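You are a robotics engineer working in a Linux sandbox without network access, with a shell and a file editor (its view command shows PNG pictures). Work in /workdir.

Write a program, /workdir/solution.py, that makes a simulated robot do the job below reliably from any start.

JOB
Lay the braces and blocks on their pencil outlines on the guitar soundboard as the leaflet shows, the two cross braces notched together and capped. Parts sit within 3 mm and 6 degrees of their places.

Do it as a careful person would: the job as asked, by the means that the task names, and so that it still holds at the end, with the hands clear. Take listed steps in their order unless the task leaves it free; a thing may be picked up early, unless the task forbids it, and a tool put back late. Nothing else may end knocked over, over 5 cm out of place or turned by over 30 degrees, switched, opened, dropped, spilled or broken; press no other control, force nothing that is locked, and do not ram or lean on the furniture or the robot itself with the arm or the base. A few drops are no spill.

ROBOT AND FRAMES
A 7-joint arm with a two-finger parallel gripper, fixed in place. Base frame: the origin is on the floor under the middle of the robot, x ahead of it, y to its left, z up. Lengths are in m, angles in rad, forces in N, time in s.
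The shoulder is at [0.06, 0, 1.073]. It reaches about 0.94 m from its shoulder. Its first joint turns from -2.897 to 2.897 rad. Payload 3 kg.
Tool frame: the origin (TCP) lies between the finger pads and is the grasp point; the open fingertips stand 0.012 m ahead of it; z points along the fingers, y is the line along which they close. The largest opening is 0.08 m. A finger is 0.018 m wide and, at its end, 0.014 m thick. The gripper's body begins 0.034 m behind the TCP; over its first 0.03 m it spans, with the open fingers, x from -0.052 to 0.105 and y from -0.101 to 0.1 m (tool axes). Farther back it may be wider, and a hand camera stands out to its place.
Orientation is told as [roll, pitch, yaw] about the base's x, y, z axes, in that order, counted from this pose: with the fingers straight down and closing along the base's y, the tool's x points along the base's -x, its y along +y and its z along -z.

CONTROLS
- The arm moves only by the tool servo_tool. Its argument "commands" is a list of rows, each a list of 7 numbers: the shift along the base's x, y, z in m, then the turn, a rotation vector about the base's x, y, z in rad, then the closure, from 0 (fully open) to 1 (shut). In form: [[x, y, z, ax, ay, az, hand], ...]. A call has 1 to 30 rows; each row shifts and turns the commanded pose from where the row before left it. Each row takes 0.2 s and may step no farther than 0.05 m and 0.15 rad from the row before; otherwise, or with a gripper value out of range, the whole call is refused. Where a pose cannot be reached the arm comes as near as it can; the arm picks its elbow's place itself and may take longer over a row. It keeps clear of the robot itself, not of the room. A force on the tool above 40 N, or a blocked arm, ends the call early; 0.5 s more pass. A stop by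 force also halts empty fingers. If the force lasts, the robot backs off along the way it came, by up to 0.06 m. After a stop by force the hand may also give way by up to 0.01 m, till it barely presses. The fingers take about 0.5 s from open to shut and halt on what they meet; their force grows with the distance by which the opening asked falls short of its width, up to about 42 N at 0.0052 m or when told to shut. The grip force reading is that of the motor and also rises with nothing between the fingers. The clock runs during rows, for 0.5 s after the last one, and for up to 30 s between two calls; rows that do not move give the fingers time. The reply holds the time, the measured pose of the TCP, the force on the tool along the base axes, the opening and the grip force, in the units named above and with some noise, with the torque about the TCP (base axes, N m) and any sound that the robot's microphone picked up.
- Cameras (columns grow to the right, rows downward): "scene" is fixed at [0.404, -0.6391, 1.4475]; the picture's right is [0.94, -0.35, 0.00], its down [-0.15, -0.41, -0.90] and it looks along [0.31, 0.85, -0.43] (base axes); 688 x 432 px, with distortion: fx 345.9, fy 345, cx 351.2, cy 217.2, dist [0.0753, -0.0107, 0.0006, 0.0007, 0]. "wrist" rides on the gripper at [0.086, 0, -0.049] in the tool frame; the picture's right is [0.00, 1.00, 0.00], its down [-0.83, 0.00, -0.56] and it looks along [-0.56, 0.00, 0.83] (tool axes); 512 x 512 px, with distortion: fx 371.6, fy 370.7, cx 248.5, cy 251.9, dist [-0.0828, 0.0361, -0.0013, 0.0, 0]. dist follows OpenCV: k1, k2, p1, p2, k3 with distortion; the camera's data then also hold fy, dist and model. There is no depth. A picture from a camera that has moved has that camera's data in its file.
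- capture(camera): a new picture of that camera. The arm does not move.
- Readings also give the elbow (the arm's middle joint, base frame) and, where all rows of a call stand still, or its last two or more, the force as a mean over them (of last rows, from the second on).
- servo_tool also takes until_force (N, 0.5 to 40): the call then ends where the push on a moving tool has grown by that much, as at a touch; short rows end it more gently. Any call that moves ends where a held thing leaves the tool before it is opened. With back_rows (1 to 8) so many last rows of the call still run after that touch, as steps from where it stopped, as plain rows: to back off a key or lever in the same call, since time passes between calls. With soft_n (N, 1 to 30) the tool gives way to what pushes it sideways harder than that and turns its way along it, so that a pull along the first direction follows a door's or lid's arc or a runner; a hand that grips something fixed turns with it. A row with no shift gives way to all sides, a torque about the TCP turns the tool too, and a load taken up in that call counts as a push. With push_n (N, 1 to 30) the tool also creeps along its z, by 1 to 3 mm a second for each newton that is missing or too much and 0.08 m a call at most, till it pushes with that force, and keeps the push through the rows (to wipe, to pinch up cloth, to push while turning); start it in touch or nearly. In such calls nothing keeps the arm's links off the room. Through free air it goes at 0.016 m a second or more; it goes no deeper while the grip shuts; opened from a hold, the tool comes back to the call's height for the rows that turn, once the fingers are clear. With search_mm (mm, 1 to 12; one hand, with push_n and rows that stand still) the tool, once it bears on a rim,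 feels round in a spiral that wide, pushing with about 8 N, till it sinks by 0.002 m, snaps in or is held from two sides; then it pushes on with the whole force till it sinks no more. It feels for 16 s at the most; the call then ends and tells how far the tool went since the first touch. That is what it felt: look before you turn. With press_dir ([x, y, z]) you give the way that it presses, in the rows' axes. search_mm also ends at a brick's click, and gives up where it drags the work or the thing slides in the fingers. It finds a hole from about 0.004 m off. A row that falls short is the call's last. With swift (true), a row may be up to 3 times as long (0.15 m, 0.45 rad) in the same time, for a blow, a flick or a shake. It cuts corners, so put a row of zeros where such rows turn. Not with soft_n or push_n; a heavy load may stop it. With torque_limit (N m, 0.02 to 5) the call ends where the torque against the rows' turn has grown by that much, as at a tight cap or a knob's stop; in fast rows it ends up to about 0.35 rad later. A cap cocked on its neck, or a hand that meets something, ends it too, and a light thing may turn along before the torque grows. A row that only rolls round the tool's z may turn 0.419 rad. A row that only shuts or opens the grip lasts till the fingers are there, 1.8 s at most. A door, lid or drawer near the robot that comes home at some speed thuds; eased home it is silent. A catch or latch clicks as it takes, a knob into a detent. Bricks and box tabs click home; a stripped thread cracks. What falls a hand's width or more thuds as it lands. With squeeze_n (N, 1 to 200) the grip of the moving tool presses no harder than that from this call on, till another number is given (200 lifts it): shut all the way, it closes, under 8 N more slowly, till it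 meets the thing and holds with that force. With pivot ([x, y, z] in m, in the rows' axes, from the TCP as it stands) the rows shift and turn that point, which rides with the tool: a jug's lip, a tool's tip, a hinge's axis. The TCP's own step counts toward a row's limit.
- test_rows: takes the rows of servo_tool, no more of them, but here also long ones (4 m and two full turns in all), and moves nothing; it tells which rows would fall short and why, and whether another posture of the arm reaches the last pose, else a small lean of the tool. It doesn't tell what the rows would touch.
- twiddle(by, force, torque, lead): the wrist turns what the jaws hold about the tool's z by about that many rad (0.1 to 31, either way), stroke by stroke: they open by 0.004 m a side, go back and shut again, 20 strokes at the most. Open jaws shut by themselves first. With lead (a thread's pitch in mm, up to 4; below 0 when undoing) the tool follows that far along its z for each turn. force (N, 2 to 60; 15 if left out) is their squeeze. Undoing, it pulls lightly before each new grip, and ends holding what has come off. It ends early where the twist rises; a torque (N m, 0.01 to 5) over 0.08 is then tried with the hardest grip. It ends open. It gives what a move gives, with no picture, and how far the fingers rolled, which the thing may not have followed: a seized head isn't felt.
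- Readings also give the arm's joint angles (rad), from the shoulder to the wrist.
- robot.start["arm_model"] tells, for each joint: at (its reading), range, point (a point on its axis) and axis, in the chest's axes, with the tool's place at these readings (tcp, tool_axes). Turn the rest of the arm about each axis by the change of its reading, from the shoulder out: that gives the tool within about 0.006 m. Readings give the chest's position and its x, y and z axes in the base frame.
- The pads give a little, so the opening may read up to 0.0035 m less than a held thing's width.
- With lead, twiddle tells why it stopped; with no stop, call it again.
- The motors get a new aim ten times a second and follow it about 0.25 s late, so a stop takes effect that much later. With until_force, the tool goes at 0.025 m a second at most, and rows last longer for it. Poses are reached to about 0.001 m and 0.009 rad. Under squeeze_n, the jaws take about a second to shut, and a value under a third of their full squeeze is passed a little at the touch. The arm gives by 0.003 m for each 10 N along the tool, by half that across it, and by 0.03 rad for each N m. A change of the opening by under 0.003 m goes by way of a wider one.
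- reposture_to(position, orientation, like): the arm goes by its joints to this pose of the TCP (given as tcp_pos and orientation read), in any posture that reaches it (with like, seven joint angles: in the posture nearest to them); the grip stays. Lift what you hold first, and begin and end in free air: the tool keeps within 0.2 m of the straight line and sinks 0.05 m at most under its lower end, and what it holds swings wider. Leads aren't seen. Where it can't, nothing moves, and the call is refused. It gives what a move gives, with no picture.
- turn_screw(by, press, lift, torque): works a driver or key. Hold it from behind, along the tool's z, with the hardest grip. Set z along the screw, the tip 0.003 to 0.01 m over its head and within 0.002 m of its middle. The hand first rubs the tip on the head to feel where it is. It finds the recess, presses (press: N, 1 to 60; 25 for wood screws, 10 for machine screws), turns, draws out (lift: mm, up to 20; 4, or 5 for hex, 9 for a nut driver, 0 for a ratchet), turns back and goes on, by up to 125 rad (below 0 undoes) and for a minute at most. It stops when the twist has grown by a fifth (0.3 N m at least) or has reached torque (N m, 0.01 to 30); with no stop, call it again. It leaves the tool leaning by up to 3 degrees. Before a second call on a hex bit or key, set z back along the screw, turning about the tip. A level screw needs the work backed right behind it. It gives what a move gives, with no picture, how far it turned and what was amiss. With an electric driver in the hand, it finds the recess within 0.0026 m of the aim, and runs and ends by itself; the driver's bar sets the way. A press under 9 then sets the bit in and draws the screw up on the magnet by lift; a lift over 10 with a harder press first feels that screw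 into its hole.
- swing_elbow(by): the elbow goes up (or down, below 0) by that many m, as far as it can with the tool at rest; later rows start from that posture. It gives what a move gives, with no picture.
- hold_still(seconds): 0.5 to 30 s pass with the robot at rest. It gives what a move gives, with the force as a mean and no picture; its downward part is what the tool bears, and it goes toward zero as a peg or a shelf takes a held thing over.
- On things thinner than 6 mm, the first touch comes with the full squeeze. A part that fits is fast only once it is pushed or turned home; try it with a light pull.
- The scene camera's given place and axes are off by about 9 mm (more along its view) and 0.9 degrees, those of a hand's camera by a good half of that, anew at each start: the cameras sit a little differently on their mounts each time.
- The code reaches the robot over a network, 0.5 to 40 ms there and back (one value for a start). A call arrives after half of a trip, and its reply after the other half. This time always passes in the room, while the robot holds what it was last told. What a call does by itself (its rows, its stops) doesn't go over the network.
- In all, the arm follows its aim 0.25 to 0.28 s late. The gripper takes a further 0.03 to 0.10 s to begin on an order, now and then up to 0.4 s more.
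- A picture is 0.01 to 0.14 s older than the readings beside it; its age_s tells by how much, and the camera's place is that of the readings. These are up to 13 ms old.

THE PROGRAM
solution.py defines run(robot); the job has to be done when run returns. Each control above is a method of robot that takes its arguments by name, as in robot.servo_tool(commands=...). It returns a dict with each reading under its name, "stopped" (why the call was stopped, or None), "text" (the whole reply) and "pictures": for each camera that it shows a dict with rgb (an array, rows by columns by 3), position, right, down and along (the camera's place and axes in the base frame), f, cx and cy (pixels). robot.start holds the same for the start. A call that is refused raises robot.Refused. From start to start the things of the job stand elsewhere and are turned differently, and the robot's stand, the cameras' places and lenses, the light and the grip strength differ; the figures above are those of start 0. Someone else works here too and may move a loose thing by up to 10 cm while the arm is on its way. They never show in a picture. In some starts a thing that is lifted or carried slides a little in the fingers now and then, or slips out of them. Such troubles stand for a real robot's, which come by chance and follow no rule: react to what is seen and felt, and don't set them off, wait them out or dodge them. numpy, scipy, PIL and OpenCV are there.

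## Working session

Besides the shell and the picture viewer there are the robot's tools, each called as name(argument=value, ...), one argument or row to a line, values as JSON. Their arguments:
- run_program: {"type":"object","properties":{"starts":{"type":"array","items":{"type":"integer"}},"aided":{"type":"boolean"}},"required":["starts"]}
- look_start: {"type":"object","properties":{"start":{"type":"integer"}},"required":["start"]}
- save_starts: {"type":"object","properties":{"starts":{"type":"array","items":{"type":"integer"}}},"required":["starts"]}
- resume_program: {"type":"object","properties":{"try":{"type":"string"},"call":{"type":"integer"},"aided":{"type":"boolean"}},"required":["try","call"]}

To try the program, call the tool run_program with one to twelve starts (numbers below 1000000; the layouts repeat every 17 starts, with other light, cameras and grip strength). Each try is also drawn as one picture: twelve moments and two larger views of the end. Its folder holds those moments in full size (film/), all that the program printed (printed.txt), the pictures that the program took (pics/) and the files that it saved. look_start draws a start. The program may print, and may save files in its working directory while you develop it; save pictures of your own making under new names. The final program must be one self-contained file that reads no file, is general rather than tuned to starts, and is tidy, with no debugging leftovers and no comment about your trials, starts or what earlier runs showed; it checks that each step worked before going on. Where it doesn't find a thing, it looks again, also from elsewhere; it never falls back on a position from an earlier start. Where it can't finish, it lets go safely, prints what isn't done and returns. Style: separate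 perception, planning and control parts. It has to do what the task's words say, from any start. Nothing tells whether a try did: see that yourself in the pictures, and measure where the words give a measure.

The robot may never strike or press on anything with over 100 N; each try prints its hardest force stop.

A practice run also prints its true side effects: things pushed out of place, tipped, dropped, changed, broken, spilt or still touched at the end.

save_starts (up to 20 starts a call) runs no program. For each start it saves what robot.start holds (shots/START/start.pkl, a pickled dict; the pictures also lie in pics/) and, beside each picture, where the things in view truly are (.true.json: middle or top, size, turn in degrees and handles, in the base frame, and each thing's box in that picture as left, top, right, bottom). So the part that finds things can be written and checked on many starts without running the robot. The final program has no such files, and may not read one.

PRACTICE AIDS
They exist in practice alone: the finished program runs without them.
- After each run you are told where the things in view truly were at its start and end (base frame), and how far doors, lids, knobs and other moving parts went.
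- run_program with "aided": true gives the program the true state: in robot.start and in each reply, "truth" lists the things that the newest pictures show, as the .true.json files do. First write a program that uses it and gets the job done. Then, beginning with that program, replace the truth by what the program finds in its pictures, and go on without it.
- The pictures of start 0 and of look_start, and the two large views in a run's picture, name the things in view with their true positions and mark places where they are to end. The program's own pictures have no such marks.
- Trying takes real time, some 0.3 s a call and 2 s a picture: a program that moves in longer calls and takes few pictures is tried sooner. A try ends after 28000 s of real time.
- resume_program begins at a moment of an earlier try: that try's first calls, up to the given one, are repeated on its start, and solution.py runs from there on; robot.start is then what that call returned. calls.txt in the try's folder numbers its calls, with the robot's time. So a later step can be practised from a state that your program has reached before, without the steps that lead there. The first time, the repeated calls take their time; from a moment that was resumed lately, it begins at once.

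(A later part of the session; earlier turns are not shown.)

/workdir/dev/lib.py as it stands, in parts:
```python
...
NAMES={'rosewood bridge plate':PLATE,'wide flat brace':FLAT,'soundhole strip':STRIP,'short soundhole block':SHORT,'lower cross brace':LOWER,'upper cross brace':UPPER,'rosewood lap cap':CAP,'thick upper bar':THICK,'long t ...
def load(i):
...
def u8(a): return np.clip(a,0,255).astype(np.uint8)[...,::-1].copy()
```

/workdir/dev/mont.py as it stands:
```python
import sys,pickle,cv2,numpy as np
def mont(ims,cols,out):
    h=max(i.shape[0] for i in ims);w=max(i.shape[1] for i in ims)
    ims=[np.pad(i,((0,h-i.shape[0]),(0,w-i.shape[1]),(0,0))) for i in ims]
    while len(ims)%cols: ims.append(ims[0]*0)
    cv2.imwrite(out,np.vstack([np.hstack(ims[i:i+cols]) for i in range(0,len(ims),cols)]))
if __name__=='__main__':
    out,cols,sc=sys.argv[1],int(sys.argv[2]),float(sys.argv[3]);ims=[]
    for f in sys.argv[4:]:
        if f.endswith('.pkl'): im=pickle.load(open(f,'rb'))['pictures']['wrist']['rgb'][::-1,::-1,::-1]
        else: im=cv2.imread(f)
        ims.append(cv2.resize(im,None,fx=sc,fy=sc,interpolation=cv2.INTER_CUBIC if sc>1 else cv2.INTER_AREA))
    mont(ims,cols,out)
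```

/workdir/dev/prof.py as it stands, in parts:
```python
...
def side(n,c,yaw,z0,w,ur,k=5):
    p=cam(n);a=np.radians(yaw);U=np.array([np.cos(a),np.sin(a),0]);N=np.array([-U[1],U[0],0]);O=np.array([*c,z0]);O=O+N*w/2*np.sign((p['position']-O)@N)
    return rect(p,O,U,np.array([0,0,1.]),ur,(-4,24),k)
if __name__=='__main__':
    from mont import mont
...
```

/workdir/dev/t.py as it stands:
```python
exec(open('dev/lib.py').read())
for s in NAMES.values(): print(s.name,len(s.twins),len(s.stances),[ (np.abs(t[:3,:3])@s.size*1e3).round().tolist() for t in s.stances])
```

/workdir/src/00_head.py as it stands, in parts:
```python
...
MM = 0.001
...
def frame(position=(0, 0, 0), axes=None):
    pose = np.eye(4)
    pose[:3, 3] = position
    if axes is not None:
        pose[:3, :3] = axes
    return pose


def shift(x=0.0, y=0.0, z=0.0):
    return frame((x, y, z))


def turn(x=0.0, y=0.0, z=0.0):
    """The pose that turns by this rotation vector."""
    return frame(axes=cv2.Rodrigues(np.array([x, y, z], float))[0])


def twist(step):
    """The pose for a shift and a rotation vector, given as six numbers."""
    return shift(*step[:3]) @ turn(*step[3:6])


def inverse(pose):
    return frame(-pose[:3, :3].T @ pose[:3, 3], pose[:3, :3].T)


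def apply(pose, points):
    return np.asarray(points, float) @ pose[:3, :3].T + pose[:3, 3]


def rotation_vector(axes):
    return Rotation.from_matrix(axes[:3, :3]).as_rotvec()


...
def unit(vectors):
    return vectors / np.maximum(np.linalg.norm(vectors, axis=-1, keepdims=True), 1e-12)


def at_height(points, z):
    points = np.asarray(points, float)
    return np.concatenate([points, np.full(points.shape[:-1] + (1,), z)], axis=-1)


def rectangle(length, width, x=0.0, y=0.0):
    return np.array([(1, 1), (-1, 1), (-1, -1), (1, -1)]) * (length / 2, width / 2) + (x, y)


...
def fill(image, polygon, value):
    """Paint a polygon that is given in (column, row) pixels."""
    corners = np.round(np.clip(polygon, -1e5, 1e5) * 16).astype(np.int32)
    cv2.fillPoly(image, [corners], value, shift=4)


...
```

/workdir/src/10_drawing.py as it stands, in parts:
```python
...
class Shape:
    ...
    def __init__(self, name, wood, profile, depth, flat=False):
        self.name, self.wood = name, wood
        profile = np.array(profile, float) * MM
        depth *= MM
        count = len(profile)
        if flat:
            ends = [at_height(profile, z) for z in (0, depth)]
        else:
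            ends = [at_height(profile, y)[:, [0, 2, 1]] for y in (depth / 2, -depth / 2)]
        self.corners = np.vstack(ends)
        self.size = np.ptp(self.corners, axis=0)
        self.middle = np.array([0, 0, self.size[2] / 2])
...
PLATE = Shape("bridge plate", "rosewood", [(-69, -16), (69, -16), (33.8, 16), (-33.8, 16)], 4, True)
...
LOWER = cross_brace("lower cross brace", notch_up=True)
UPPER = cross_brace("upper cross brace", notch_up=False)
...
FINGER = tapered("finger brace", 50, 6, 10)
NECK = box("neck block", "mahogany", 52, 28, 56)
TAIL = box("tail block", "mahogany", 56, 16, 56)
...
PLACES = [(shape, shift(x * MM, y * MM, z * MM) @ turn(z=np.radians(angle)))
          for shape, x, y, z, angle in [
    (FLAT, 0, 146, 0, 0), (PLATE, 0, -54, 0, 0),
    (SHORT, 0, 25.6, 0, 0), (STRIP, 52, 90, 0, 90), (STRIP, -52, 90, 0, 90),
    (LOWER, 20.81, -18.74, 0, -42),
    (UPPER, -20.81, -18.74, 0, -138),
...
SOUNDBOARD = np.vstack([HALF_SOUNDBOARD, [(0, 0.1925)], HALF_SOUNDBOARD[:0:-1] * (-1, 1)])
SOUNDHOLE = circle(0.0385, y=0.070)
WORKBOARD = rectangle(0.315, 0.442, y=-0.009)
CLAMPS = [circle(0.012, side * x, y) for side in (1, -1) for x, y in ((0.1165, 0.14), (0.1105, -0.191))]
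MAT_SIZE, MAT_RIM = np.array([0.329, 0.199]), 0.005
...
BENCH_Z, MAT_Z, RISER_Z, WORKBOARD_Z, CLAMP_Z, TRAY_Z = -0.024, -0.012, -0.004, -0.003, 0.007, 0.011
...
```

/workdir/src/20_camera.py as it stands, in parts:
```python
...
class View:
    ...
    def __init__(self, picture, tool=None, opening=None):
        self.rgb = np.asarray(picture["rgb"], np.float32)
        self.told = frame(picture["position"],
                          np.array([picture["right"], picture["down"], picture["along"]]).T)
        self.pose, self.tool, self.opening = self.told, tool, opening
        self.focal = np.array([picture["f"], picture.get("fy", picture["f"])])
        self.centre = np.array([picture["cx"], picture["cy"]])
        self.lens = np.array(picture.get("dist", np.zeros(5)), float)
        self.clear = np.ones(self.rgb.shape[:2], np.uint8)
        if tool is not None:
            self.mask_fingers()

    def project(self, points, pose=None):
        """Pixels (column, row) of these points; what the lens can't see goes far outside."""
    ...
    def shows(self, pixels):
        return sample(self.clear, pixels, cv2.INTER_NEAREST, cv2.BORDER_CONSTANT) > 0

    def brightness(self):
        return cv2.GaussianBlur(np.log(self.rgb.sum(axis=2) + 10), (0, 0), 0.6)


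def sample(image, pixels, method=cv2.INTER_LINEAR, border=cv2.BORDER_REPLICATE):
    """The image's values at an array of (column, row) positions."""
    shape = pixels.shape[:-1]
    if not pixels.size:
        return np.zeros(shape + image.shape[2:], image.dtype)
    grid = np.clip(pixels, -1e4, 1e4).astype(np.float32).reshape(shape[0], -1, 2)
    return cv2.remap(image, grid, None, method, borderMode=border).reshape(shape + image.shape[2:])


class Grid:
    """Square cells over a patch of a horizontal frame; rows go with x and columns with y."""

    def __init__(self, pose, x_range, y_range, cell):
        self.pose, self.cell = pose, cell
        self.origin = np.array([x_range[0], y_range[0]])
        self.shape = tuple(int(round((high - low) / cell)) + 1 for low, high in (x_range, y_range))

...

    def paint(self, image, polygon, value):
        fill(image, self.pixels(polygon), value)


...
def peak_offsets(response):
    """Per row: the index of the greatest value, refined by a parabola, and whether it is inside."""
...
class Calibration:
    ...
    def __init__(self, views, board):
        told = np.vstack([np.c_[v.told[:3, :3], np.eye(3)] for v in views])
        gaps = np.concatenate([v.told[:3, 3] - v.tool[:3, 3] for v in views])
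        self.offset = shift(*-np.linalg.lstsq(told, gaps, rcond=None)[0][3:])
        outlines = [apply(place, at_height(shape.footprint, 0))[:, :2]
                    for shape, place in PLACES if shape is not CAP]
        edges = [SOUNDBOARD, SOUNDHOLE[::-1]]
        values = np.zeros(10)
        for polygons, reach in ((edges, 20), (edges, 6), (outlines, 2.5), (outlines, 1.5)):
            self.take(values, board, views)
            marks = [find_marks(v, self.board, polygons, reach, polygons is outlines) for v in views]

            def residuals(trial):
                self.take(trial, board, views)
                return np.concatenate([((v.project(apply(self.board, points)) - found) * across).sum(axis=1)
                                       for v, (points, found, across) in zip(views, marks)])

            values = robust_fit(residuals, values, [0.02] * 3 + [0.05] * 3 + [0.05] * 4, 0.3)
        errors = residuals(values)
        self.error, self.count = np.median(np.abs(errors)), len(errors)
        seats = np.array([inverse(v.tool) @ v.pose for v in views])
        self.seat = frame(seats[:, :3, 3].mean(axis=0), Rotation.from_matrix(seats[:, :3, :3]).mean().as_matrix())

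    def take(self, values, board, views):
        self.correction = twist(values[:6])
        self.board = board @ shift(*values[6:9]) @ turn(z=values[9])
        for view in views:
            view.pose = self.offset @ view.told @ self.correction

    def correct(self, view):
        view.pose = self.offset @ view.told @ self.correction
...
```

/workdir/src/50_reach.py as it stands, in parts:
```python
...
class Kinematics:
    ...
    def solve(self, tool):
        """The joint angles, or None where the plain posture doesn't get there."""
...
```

```bash
cd /workdir; cat > src/30_parts.py <<'E'
# ======================================================================================
# Perception: the parts
# ======================================================================================

@dataclass(eq=False)
class Part:
    shape: Shape
    pose: np.ndarray
    fit: float = 0.0        # how well the pictures bear out its outline, from 0 to 1
    seen: float = 0.0       # how many whole outlines' worth the pictures show

    @property
    def middle(self):
        return apply(self.pose, self.shape.middle)

    @property
    def corners(self):
        return apply(self.pose, self.shape.corners)

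    @property
    def level(self):
        """A frame in the part's middle, with z up and x along its longest level side."""
        spans = self.pose[:2, :3] * self.shape.size
        x, y = spans[:, np.linalg.norm(spans, axis=0).argmax()]
        return shift(*self.middle) @ turn(z=np.arctan2(y, x))

    def ray_depths(self, eye, points, margin):
        """Where the rays from eye meet the part's box (1 at the points); inf where they miss."""
        start = apply(inverse(self.pose), eye) - self.shape.middle
        steps = (points - eye) @ self.pose[:3, :3] + 1e-12
        half = np.sign(steps) * (self.shape.size / 2 + margin)
        entry, leave = ((-half - start) / steps).max(axis=1), ((half - start) / steps).min(axis=1)
        return np.where(entry < leave, entry, np.inf)

    def silhouette(self, view, image, value):
        pixels = view.project(self.corners)
        if np.abs(pixels - view.centre).max() < 1.3 * view.focal[0]:
            for face in self.shape.faces:
                fill(image, pixels[face], value)


def visible_edges(part, view, others, spacing):
    """Sample the edges of the part's faces that look toward the camera.

    Gives points, their pixels, the outward directions in the picture, whether each is on
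    the outline or a crease, and how many pixels of plain face lie beside it.
    """
    shape, eye, corners = part.shape, view.pose[:3, 3], part.corners
    normals = shape.normals @ part.pose[:3, :3].T
    anchors = corners[[face[0] for face in shape.faces]]
    facing = (normals * unit(eye - anchors)).sum(axis=1)
    first, second, own, beside = shape.edges.T
    crease = facing[beside] > 0
    keep = (facing[own] > 0) & ~(crease & ((own > beside) | ((normals[own] * normals[beside]).sum(axis=1) > 0.5)))
    lengths = np.linalg.norm(corners[second] - corners[first], axis=1)
    counts = keep * np.ceil(lengths / spacing).astype(int)
    edge = np.repeat(np.arange(len(counts)), counts)
    share = (np.arange(len(edge)) - np.repeat(np.cumsum(counts) - counts, counts) + 1) / (counts[edge] + 1)
    along = (corners[second] - corners[first])[edge]
    points, along = corners[first][edge] + share[:, None] * along, unit(along)
    pixels = view.project(points)
    outward = unit(view.project(points + 0.1 * MM * along) - pixels)[:, ::-1] * (-1, 1)
    room = np.full(len(edge), np.inf)
    for faces, counted in ((own[edge], True), (beside[edge], crease[edge])):
        inward = np.cross(normals[faces], along)
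        depth = np.abs(inward @ part.pose[:3, :3]) @ shape.size
        width = np.abs(((view.project(points + 0.1 * MM * inward) - pixels) * outward).sum(axis=1))
        room = np.where(counted, np.minimum(room, width * depth / (0.1 * MM)), room)
    good = view.shows(pixels + 3 * outward) & view.shows(pixels - 3 * outward)
    for other in others:
        depths = other.ray_depths(eye, points, 0.7 * MM)
        good &= depths > (1e6 if other.shape.tone == shape.tone else 0.99)
    return points[good], pixels[good], outward[good], ~crease[edge][good], room[good]


def measure_edges(part, view, others, reach, sharp):
    """Search the picture across the part's edges.

    Gives the points, how far out each edge was found (pixels, nan where not) and the pixels
    per metre of motion.  The plain search follows the wood's colour; the sharp one finds the
    steepest step, also along creases.
    """
    spacing = float(np.clip(part.shape.size[0] / 40, 1.2 * MM, 3 * MM))
    points, pixels, outward, outline, room = visible_edges(part, view, others, spacing)
    keep = room > 3 if sharp else outline
    points, pixels, outward, outline = points[keep], pixels[keep], outward[keep], outline[keep]
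    if not len(points):
        return points, np.zeros(0), points
    steps = np.arange(-reach - 2.5, reach + 2.6, 0.5)
    line = pixels[:, None] + outward[:, None] * steps[:, None]
    wood = ndimage.uniform_filter1d(sample(view.masks[part.shape.tone], line), 3, axis=1)
    response = wood[:, 2:-8] - wood[:, 8:-2]
    least = 0.3
    if sharp:
        colours = sample(view.smooth, line, cv2.INTER_CUBIC)
        steepness = np.linalg.norm(colours[:, 4:-6] - colours[:, 6:-4], axis=2)
        gate = np.where(outline, response.max(axis=1) > least, True)
        response = steepness * gate[:, None] * np.where(outline[:, None], np.clip(response / least, 0, 1), 1)
        least = 5.0
    else:
        response = response * (1 - 0.3 * np.abs(steps[5:-5]) / reach)
    index, inside = peak_offsets(response)
    offsets = np.where(inside & (response.max(axis=1) > least), index * 0.5 - reach, np.nan)
    slopes = np.stack([((view.project(points + 0.1 * MM * axis) - pixels) * outward).sum(axis=1)
                       for axis in np.eye(3)], axis=1) / (0.1 * MM)
    return points, offsets, slopes


FREE = np.array([0.02, 0.02, 0.02, 0.3, 0.3, 0.3])
NO_ROLL = FREE * (1, 1, 1, 1e-4, 1, 1)
RESTING = FREE * (1, 1, 1e-4, 1e-4, 1e-4, 1)


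def fit_part(part, views, others, slack, reaches, sharp=False, axes=None):
    """Move the part till its edges lie on those in the pictures.

    slack tells how freely it shifts along and turns about the axes (its level frame by
    default); reaches are the search distances in pixels, one for each round.
    """
    part = Part(part.shape, part.pose)
    others = [o for o in others if np.linalg.norm(o.middle - part.middle)
              < (o.shape.size[0] + part.shape.size[0]) / 2 + 0.07]
    views = [v for v in views if v.shows(v.project(np.vstack([part.corners, part.middle]))).any()]
    pivot = part.level if axes is None else axes
    start, values = part.pose, np.zeros(7)
    stiffness = 1 / np.square(np.r_[slack, 0.05])
    for reach in reaches:
        found = [measure_edges(part, view, others, reach, sharp) for view in views]
        if not sum(np.isfinite(offsets).sum() for _, offsets, _ in found) > 8:
            return part
        points, offsets, slopes = (np.concatenate(a) for a in zip(*found))
        good = np.isfinite(offsets)
        points, offsets = apply(inverse(pivot), points[good]), offsets[good]
        slopes = slopes[good] @ pivot[:3, :3]
        slopes = np.c_[slopes, np.cross(points - values[:3], slopes), np.ones(len(points))]
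        step = -values * (np.arange(7) == 6)
        for spread in np.maximum(np.array([0.6, 0.3, 0.15]) * reach, 0.35 if sharp else 0.7):
            errors = offsets - values[6] - slopes @ step
            weights = 1 / (spread ** 2 + errors ** 2)
            step += np.linalg.solve(slopes.T @ (slopes * weights[:, None]) + np.diag(stiffness),
                                    slopes.T @ (weights * errors) - stiffness * (values + step))
        values += step
        part.pose = pivot @ twist(values[:6]) @ inverse(pivot) @ start
    return judge(part, views, others)


def judge(part, views, others):
    """Set how well the pictures bear out the part's outline, and how much of it they show."""
    offsets = np.concatenate([measure_edges(part, view, others, 4, False)[1] for view in views] + [[]])
    if len(offsets) > 8:
        swell = np.clip(np.median(np.nan_to_num(offsets)), -0.7, 0.7)
        part.fit = np.nan_to_num(np.exp(-np.square((offsets - swell) / 1.5))).mean()
        part.seen = len(offsets) * np.clip(part.shape.size[0] / 40, 1.2 * MM, 3 * MM) / (2 * part.shape.size[:2].sum())
    return part


def overhead(views, grid, name, heights, known=()):
    """For each cell: the best share of views that show this colour at one height, and that height.

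    What known parts hide counts for nothing; the share is nan where no view shows the cell.
    """
    layers = []
    for view in views:
        hidden = np.zeros_like(view.clear)
        for part in known:
            part.silhouette(view, hidden, 1)
        clear = view.clear * (1 - cv2.dilate(hidden, np.ones((5, 5), np.uint8)))
        layer = np.dstack([view.masks[name] * clear, clear]).astype(np.float32)
        layers.append(cv2.undistort(layer, view.matrix, view.lens))
    best, height = np.full(grid.shape, -1, np.float32), np.zeros(grid.shape, np.float32)
    for z in heights:
        cells = np.array([[0, grid.cell, grid.origin[0]], [grid.cell, 0, grid.origin[1]], [0, 0, z], [0, 0, 1]])
        total = sum(cv2.warpPerspective(layer, view.matrix @ (inverse(view.pose) @ grid.pose @ cells)[:3],
                                        grid.shape[::-1], flags=cv2.INTER_LINEAR | cv2.WARP_INVERSE_MAP)
                    for view, layer in zip(views, layers))
        share = np.where(total[..., 1] > 0.9, total[..., 0] / (total[..., 1] + 0.2), -1)
        height[share > best] = z
        best = np.maximum(best, share)
    return np.where(best < 0, np.nan, best), height


def longest_bar(points):
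    """The points (x, y, z) that make the longest straight bar among these."""
    best = np.zeros(len(points), bool)
    for angle in np.radians(np.arange(0, 180, 1.5)):
        across = points[:, :2] @ (-np.sin(angle), np.cos(angle))
        counts, edges = np.histogram(across, np.arange(across.min(), across.max() + 0.004, 0.002))
        band = np.abs(across - edges[np.convolve(counts, np.ones(4))[2:len(counts) + 2].argmax()] - 0.002) < 0.01
        if band.sum() > best.sum():
            best = band
    return points[best]


def guesses(shape, points, ground, lenient):
    """Poses in which this shape could be the blob of points (in the board frame)."""
    centre = points.mean(axis=0)
    x, y = np.linalg.eigh(np.cov(points[:, :2].T))[1][:, 1]
    axes = shift(*centre[:2]) @ turn(z=np.arctan2(y, x))
    local = apply(inverse(axes), points)
    low, high = local[:, 0].min(), local[:, 0].max()
    for stance in shape.stances:
        length, width, height = np.abs(stance[:3, :3]) @ shape.size
        spare, stance = high - low - length, shift(*-shape.middle) @ stance
        if shape.wood == "mahogany":
            if -0.02 < spare < 0.05:
                for angle in np.radians(np.arange(0, 180, 30)):
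                    yield axes @ shift(z=ground(centre[:2]) + height / 2) @ turn(z=angle) @ stance
            continue
        if -0.012 < spare < 0.02:
            middles = [(low + high) / 2]
        elif lenient and spare > -0.6 * length:
            middles = [low + length / 2, high - length / 2]
        else:
            continue
        rise, level = np.polyfit(local[:, 0], local[:, 2], 1) if length > 0.1 else (0, centre[2])
        for middle, angle in itertools.product(middles, (0, np.pi) if shape is PLATE else (0,)):
            yield (axes @ shift(middle, 0, level + rise * middle) @ turn(y=-np.arctan(rise))
                   @ turn(z=angle) @ stance)


def find_parts(views, bench, wanted, known, least=0.55):
    """Find as many of the wanted shapes as the views show, apart from the known parts."""
    wanted, found, grid = list(wanted), [], bench.search_grid
    for lenient in (False, True, True):
        options = []
        for tone in {shape.tone for shape in wanted}:
            share, height = overhead(views, grid, tone, np.arange(-0.021, 0.018, 0.003), known + found)
            wood = (share > 0.68) & bench.searched(tone)
            bridged = cv2.morphologyEx(wood.astype(np.uint8), cv2.MORPH_CLOSE, np.ones((15, 15))) > 0
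            labels, count = ndimage.label(wood | bridged & np.isnan(share), np.ones((3, 3)))
            for rows, columns in ndimage.value_indices(labels * wood, ignore_value=0).values():
                points = np.c_[grid.local(rows, columns), height[rows, columns]]
                if len(points) < 15:
                    continue
                points = longest_bar(points) if tone == "spruce" else points
                for shape in {shape for shape in wanted if shape.tone == tone}:
                    slack = FREE if shape.wood == "mahogany" else NO_ROLL
                    for guess in guesses(shape, points, bench.ground_at, lenient):
                        part = fit_part(Part(shape, grid.pose @ guess), views, known + found, slack, (10, 6, 4))
                        if part.fit > least - 0.2:
                            options.append(fit_part(part, views, known + found, slack, (4, 3)))
        for part in sorted(options, key=lambda p: -p.fit):
            if (part.fit > least and part.seen > 0.6 and part.shape in wanted
                    and not any(overlap(part, other) for other in known + found)):
                wanted.remove(part.shape)
                found.append(part)
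    return found


def overlap(part, other):
    """Whether two parts claim the same room."""
    small, large = sorted((part, other), key=lambda p: p.shape.size.prod())
    spine = np.outer(np.linspace(-0.45, 0.45, 19), small.shape.size * (1, 0, 0)) + small.shape.middle
    local = apply(inverse(large.pose) @ small.pose, spine) - large.shape.middle
    return (np.abs(local) < large.shape.size / 2 + 0.001).all(axis=1).mean() > 0.3
E
cat > src/40_bench.py <<'E'
# ======================================================================================
# Perception: the bench that the parts lie on
# ======================================================================================

def blobs(mask, grid, least_area):
    """The convex outlines (board frame) of a mask's patches, the largest first."""
    contours = cv2.findContours(mask.astype(np.uint8), cv2.RETR_EXTERNAL, cv2.CHAIN_APPROX_SIMPLE)[0]
    hulls = sorted((cv2.convexHull(c) for c in contours), key=cv2.contourArea, reverse=True)
    return [grid.local(h[:, 0, 1], h[:, 0, 0]) for h in hulls if cv2.contourArea(h) * grid.cell ** 2 > least_area]


def enclosing_box(points):
    """The level pose and size of the smallest rectangle round these points, long side along x."""
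    centre, size, angle = cv2.minAreaRect(np.float32(points / MM))
    return (shift(*np.array(centre) * MM) @ turn(z=np.radians(angle + 90 * (size[1] > size[0]))),
            np.sort(size)[::-1] * MM)


def placed_outline(pose, polygon):
    return apply(pose, at_height(polygon, 0))[:, :2]


def opened(mask, cells):
    kernel = cv2.getStructuringElement(cv2.MORPH_ELLIPSE, (cells, cells))
    return cv2.morphologyEx(mask.astype(np.uint8), cv2.MORPH_OPEN, kernel)


class Bench:
    """Heights of all that stays put (mats, workboard, tray, leaflet), in the board frame."""

    def __init__(self, board, views):
        self.board = board
        self.grid = Grid(board, (-0.4, 0.55), (-0.85, 0.85), 0.001)
        self.search_grid = coarse = Grid(board, (-0.3, 0.42), (-0.78, 0.78), 0.0015)
        self.ground = np.full(self.grid.shape, BENCH_Z, np.float32)
        felt = overhead(views, coarse, "felt", [MAT_Z])[0] > 0.5
        felt = cv2.morphologyEx(opened(felt, 5), cv2.MORPH_CLOSE, np.ones((19, 19)))
        self.mats = [enclosing_box(patch)[0] for patch in blobs(felt, coarse, 0.03)]
        for mat in self.mats:
            self.grid.paint(self.ground, placed_outline(mat, rectangle(*MAT_SIZE)), MAT_Z)
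        for polygon, z in [(WORKBOARD, WORKBOARD_Z), (SOUNDBOARD, 0), (SOUNDHOLE, WORKBOARD_Z),
                           *((clamp, CLAMP_Z) for clamp in CLAMPS)]:
            self.grid.paint(self.ground, polygon, z)
        yellow = overhead(views, coarse, "spruce", [TRAY_Z - 0.003])[0] > 0.7
        self.trays = blobs(opened(yellow, 25), coarse, 0.005)
        for tray in self.trays:
            pose, size = enclosing_box(tray)
            self.grid.paint(self.ground, placed_outline(pose, rectangle(*size + 0.004)), TRAY_Z)

    def ground_at(self, local):
        return sample(self.ground, self.grid.pixels(np.atleast_2d(local)), cv2.INTER_NEAREST).squeeze()

    def searched(self, tone):
        cells = self.search_grid.local(*np.indices(self.search_grid.shape))
        return self.ground_at(cells) < TRAY_Z - MM
E
python3 - <<'E'
p='/workdir/src/10_drawing.py'; s=open(p).read()
s=s.replace("self.name, self.wood = name, wood\n","self.name, self.wood = name, wood\n        self.tone = \"spruce\" if wood == \"spruce\" else \"dark\"\n")
open(p,'w').write(s)
p='/workdir/src/20_camera.py'; s=open(p).read()
s=s.replace('''        self.clear = np.ones(self.rgb.shape[:2], np.uint8)
''','''        self.matrix = np.vstack([np.c_[np.diag(self.focal), self.centre], (0, 0, 1)])
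        self.clear = np.ones(self.rgb.shape[:2], np.uint8)
        self.smooth, self.masks = cv2.GaussianBlur(self.rgb, (0, 0), 0.6), {}
''')
s=s.replace('''    def brightness(self):
        return cv2.GaussianBlur(np.log(self.rgb.sum(axis=2) + 10), (0, 0), 0.6)
''','''    def brightness(self):
        return np.log(self.smooth.sum(axis=2) + 10)

    def sort_colours(self, reference):
        """Soft masks of the materials, by their colours beside that of the soundboard."""
        red, green, blue = np.moveaxis(np.log((self.smooth + 3) / (reference + 3), dtype=np.float32), 2, 0)
        redness, warmth = red - green, green - blue
        self.masks = {
            "spruce": (ramp(warmth + 0.25 * np.minimum(green + 0.35, 0), 0.13, 0.23) * ramp(redness, -0.2, -0.05)
                       * ramp(redness - 0.2 * warmth, 0.24, 0.18) * ramp(green, -2.2, -1.8)),
            "dark": (ramp(redness - np.minimum(0.7 * warmth + 0.13, 0.28), -0.01, 0.07) * ramp(redness, -0.02, 0.04)
                     * ramp(redness, 0.7, 0.6) * ramp(green, -0.25, -0.4) * ramp(green, -2.8, -2.4)
                     * ramp(warmth, -0.35, -0.28)),
            "felt": ramp(redness, -0.25, -0.4) * ramp(warmth, -0.25, -0.15),
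            "paper": ramp(green, -0.45, -0.3) * ramp(warmth, -0.03, -0.08)}


def ramp(values, zero, one):
    return np.clip((values - zero) / (one - zero), 0, 1)
''')
s=s.replace('''        seats = np.array''','''        face = Grid(self.board, (-0.08, 0.08), (-0.17, 0), 0.004).points().reshape(-1, 3)
        self.colour = np.median(np.vstack([sample(v.smooth, v.project(face))[v.shows(v.project(face))]
                                           for v in views]), axis=0)
        seats = np.array''')
s=s.replace('''        view.pose = self.offset @ view.told @ self.correction
        return view''','''        view.pose = self.offset @ view.told @ self.correction
        view.sort_colours(self.colour)
        return view''')
open(p,'w').write(s)
E
cat > dev/det.py <<'E'
exec(open('dev/lib.py').read())
def report(parts,truth,verbose=False):
    used=set()
    for t in truth:
        s=NAMES[t['name']]; c=np.array(t['centre'])
        if not parts: print('   MISSING',t['name']); continue
        p=min(parts,key=lambda p:np.linalg.norm(p.middle-c)); d=(p.middle-c)*1e3; used.add(p)
        tilt=np.degrees(np.arccos(np.clip(p.pose[2,2],-1,1)))
        yaw=np.degrees(np.arctan2(p.pose[1,0],p.pose[0,0]))-t['yaw']-(90 if s in(PLATE,NECK,TAIL) else 0)
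        per=360 if s in(LOWER,UPPER,PLATE) else 180; yaw=(yaw+per/2)%per-per/2
        bad=p.shape is not s or np.abs(d).max()>2.5 or abs(tilt-t['tilt'])>4 or abs(yaw)>4 or p.fit<.7
        if bad or verbose: print('  ','BAD' if bad else '   ',t['name'],'->',p.shape.name,d.round(1),'tilt',round(tilt,1),t['tilt'],'yaw',round(yaw,1),'fit %.2f seen %.1f'%(p.fit,p.seen))
    for p in parts:
        if p not in used: print('   extra',p.shape.name,p.middle,'fit %.2f'%p.fit)
if __name__=='__main__':
  for i in map(int,sys.argv[2:]):
    cal,views,tags,truth=load(i); t=time.time()
    b=Bench(cal.board,views[7:]); t1=time.time()
    parts=find_parts(views[7:],b,[s for s,_ in PLACES],[])
    print(i,len(parts),'t %.1f %.1f'%(t1-t,time.time()-t1),[(m[:2,3].round(3),np.degrees(rotation_vector(m))[2].round(1)) for m in b.mats],[enclosing_box(t)[1] for t in b.trays])
    report(parts,truth,sys.argv[1]=='v')
E
python3 -c "import scipy,cv2,numpy;print(scipy.__version__,cv2.__version__,numpy.__version__)"; python3 dev/det.py v 0 6
```

```text
1.16.1 4.12.0 2.3.5
0 16 t 0.3 23.2 [(array([0.009, 0.333]), np.float64(178.5)), (array([ 0.001, -0.353]), np.float64(180.0))] [array([0.123, 0.098])]
   BAD rosewood bridge plate -> wide flat brace [-41.8  22.7   1.4] tilt 0.1 0 yaw 179.7 fit 0.94 seen 4.1
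       wide flat brace -> wide flat brace [ 0.2 -0.3  1.4] tilt 0.1 0 yaw -0.3 fit 0.94 seen 4.1
       soundhole strip -> soundhole strip [ 0.4 -0.7 -0.1] tilt 0.3 0 yaw -0.2 fit 0.88 seen 3.4
       soundhole strip -> soundhole strip [-0.1 -1.1  0.4] tilt 2.3 0 yaw -0.5 fit 0.85 seen 2.8
       short soundhole block -> short soundhole block [ 0.2 -0.7  2. ] tilt 3.5 0 yaw -0.9 fit 0.84 seen 3.9
       lower cross brace -> lower cross brace [ 0.6 -0.3 -0.3] tilt 3.4 5 yaw 0.1 fit 0.88 seen 2.2
   BAD upper cross brace -> upper cross brace [ 0.3 -0.6  2.9] tilt 0.2 0 yaw -0.3 fit 0.87 seen 3.9
   BAD rosewood lap cap -> soundhole strip [-40.6  24.3   0.9] tilt 0.3 0 yaw -0.2 fit 0.88 seen 3.4
       thick upper bar -> thick upper bar [ 0.3 -0.1  0.4] tilt 4.7 5 yaw -0.1 fit 0.84 seen 2.8
       long tone bar -> long tone bar [0.5 0.3 2. ] tilt 0.0 0 yaw 0.2 fit 0.94 seen 3.6
       long tone bar -> long tone bar [-0.7 -0.8  0.4] tilt 5.4 5 yaw 0.4 fit 0.87 seen 3.2
       neck block -> neck block [ 0.  -0.   2.2] tilt 1.6 0 yaw 1.4 fit 0.98 seen 2.7
   BAD tail block -> tail block [ 1.2 -4.5 -8. ] tilt 1.1 0 yaw 0.1 fit 0.93 seen 1.8
       finger brace -> finger brace [-0.6 -1.1  1. ] tilt 0.8 0 yaw 0.2 fit 0.87 seen 4.5
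       finger brace -> finger brace [ 0.2 -0.7  1.2] tilt 1.0 0 yaw 0.0 fit 0.90 seen 4.2
       finger brace -> finger brace [ 0.1 -0.9  1.5] tilt 0.5 0 yaw 0.2 fit 0.91 seen 3.4
   extra finger brace [0.613 0.047 0.758] fit 0.88
   extra lap cap [0.742 0.481 0.747] fit 0.64
6 15 t 0.3 32.8 [(array([0.002, 0.352]), np.float64(173.0)), (array([ 0.002, -0.352]), np.float64(180.0))] [array([0.123, 0.098])]
   BAD rosewood bridge plate -> wide flat brace [-8.8 47.5  0.5] tilt 0.1 0 yaw -179.9 fit 0.96 seen 4.2
       wide flat brace -> wide flat brace [0.2 0.5 0.5] tilt 0.1 0 yaw 0.1 fit 0.96 seen 4.2
       soundhole strip -> soundhole strip [-0.1  0.1 -0.6] tilt 1.1 0 yaw -0.1 fit 0.87 seen 3.8
       soundhole strip -> soundhole strip [ 0.6  0.6 -0.5] tilt 0.1 0 yaw 0.0 fit 0.86 seen 2.3
   BAD short soundhole block -> short soundhole block [-15.6 -24.2 -66.5] tilt 5.8 0 yaw 1.6 fit 0.95 seen 1.3
   BAD lower cross brace -> lower cross brace [-1.2  1.2  1.9] tilt 0.4 0 yaw -179.4 fit 0.82 seen 3.0
       upper cross brace -> upper cross brace [0.5 0.3 1.4] tilt 0.0 0 yaw -0.3 fit 0.84 seen 3.6
   BAD rosewood lap cap -> soundhole strip [-6.1 47.1  0.4] tilt 1.1 0 yaw -0.1 fit 0.87 seen 3.8
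       thick upper bar -> thick upper bar [0.5 0.5 0.3] tilt 0.6 0 yaw -0.2 fit 0.86 seen 4.2
       long tone bar -> long tone bar [1.1 0.5 0.8] tilt 0.2 0 yaw 0.1 fit 0.94 seen 3.9
       long tone bar -> long tone bar [0.7 0.6 1.2] tilt 0.1 0 yaw 0.4 fit 0.94 seen 3.6
   BAD neck block -> tail block [-90.2 113.9 -27.4] tilt 101.5 18 yaw -80.4 fit 0.89 seen 2.7
   BAD tail block -> tail block [-0.2  0.9 -0.4] tilt 101.5 102 yaw -38.4 fit 0.89 seen 2.7
       finger brace -> finger brace [0.1 0.7 1.4] tilt 0.5 0 yaw 0.1 fit 0.89 seen 4.4
       finger brace -> finger brace [0.2 0.6 1.2] tilt 1.0 0 yaw -0.0 fit 0.90 seen 4.0
       finger brace -> finger brace [0.4 0.6 1.2] tilt 0.5 0 yaw -0.0 fit 0.93 seen 3.4
   extra finger brace [ 0.367 -0.298  0.758] fit 0.91
   extra lap cap [0.765 0.362 0.785] fit 0.83
```

```bash
cd /workdir; cat > dev/mk.py <<'E'
exec(open('dev/lib.py').read())
ims=[]
for a in sys.argv[1:]:
    i,k=map(int,a.split(':'))
    cal,views,tags,truth=load(i); v=views[k]
    ims+= [u8(v.rgb*1.4),u8(np.dstack([v.masks['spruce'],v.masks['felt']*.4+v.masks['paper'],v.masks['dark']])*255)]
mont(ims,4,'v/a.png')
E
python3 dev/mk.py 0:7 0:10 6:7 6:12 4:7 13:12
```

```text
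(no output)
```

View /workdir/v/a.png

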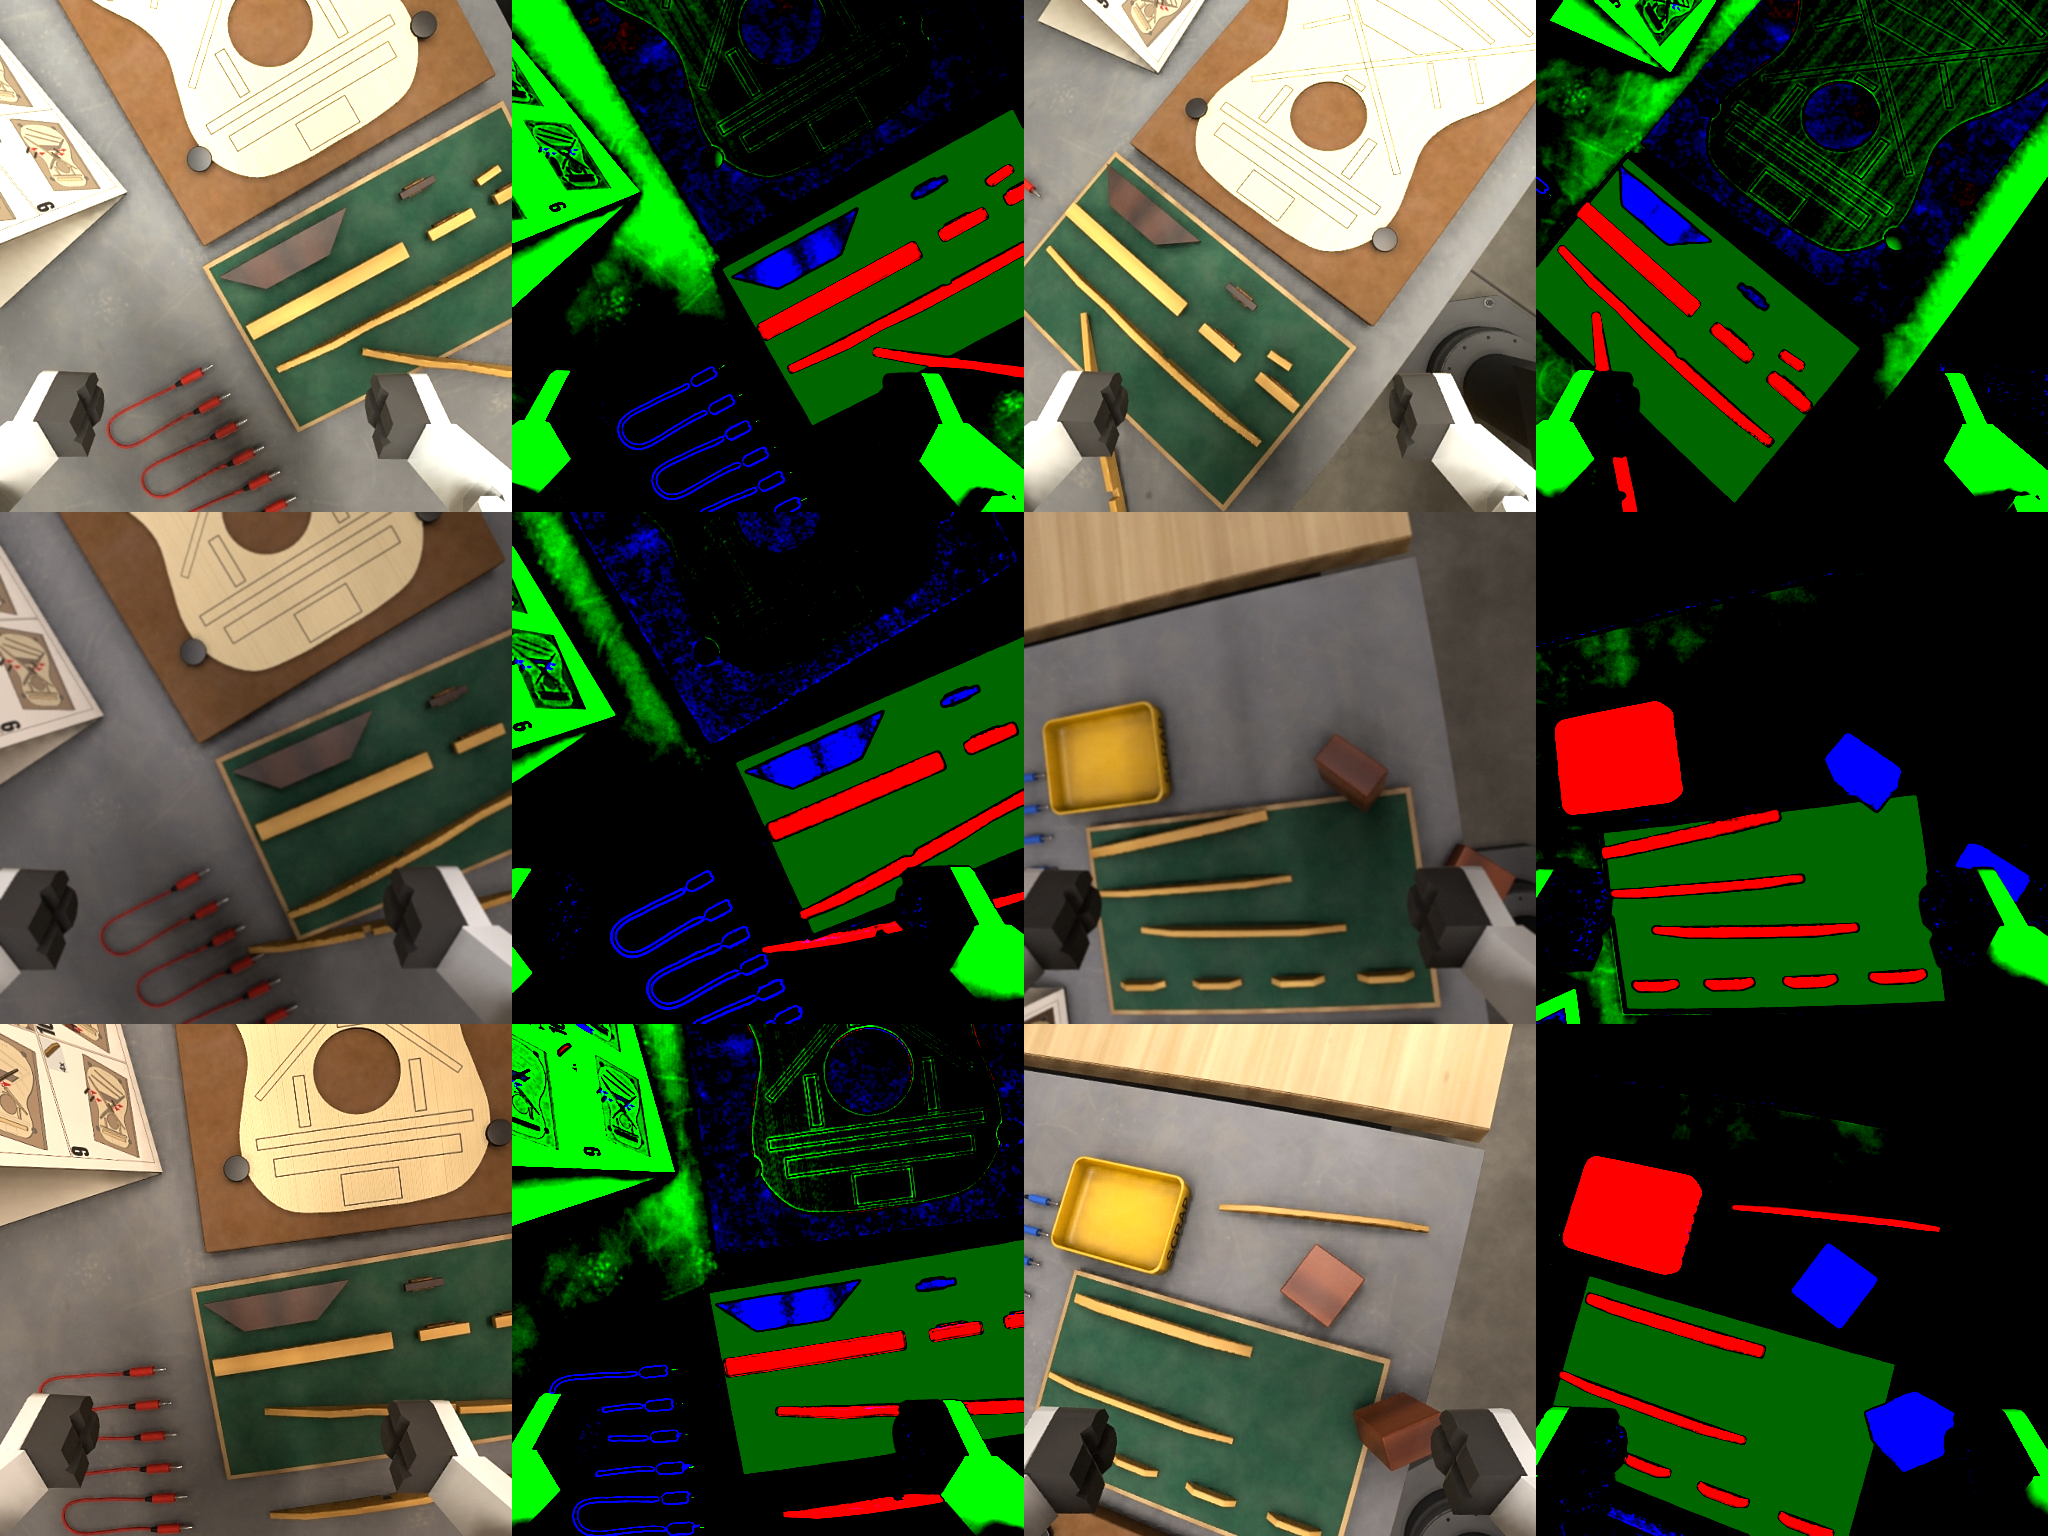

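```bash
cd /workdir; python3 - <<'E'
p='/workdir/src/20_camera.py'; s=open(p).read()
a=s.index('        self.masks = {\n'); b=s.index('def ramp')
s=s[:a]+'''        felt = ramp(redness, -0.25, -0.4) * ramp(warmth, -0.25, -0.15)
        pale = (np.abs(redness) < 0.05) & (np.abs(warmth) < 0.06) & (green > -0.7)
        backdrop = np.zeros_like(felt)
        for patch in hulls(opened(felt > 0.5, 3), 1500) + hulls(opened(pale, 9), 1500):
            fill(backdrop, patch, 1)
        reddish = ramp(redness - np.minimum(0.7 * warmth + 0.13, 0.28), -0.01, 0.07) * ramp(redness, -0.02, 0.04)
        greyish = backdrop * ramp(redness, -0.38, -0.2) * ramp(warmth + 0.15 * redness, -0.06, -0.11)
        lead = cv2.dilate(opened((redness > 0.75) & (green > -2.4), 2), np.ones((9, 9), np.uint8))
        self.masks = {
            "spruce": (ramp(warmth + 0.25 * np.minimum(green + 0.35, 0), 0.13, 0.23) * ramp(redness, -0.2, -0.05)
                       * ramp(redness - 0.2 * warmth, 0.24, 0.18) * ramp(green, -2.2, -1.8)),
            "dark": (np.maximum(reddish, greyish) * (1 - lead) * ramp(green, -0.25, -0.4)
                     * ramp(green, -2.8, -2.4) * ramp(warmth, -0.35, -0.28)),
            "felt": felt,
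            "paper": ramp(green, -0.25, -0.1) * ramp(warmth, -0.06, -0.11)}


def opened(mask, cells):
    kernel = cv2.getStructuringElement(cv2.MORPH_ELLIPSE, (cells, cells))
    return cv2.morphologyEx(mask.astype(np.uint8), cv2.MORPH_OPEN, kernel)


def hulls(mask, least_area):
    """The convex outlines (column, row) of a mask's patches, the largest first."""
    contours = cv2.findContours(mask.astype(np.uint8), cv2.RETR_EXTERNAL, cv2.CHAIN_APPROX_SIMPLE)[0]
    outlines = sorted(map(cv2.convexHull, contours), key=cv2.contourArea, reverse=True)
    return [outline[:, 0] for outline in outlines if cv2.contourArea(outline) > least_area]


'''+s[b:]
s=s.replace('''    def paint(self, image''','''    def patches(self, mask, least_area):
        return [self.local(hull[:, 1], hull[:, 0]) for hull in hulls(mask, least_area / self.cell ** 2)]

    def paint(self, image''')
open(p,'w').write(s)
p='/workdir/src/40_bench.py'; s=open(p).read()
a=s.index('def blobs'); b=s.index('def enclosing_box'); s=s[:a]+s[b:]
a=s.index('def opened'); b=s.index('class Bench'); s=s[:a]+s[b:]
s=s.replace('blobs(felt, coarse, 0.03)','coarse.patches(felt, 0.03)').replace('blobs(opened(yellow, 25), coarse, 0.005)','coarse.patches(opened(yellow, 25), 0.005)')
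open(p,'w').write(s)
E
python3 dev/mk.py 0:7 0:10 6:7 4:7; cat > dev/lf.py <<'E'
exec(open('dev/lib.py').read())
ims=[]
for i in range(0,17,2):
    cal,views,tags,truth=load(i)
    g=Grid(cal.board,(0.1,.55),(-.5,.4),0.0015)
    s,_=overhead(views,g,'paper',[BENCH_Z])
    im=np.dstack([np.nan_to_num(s),np.nan_to_num(s),np.where(np.isnan(s),.3,s)])*255
    ims.append(u8(im)[::-1,::-1])
mont(ims,3,'v/b.png')
E
python3 dev/lf.py
```

```text
(no output)
```

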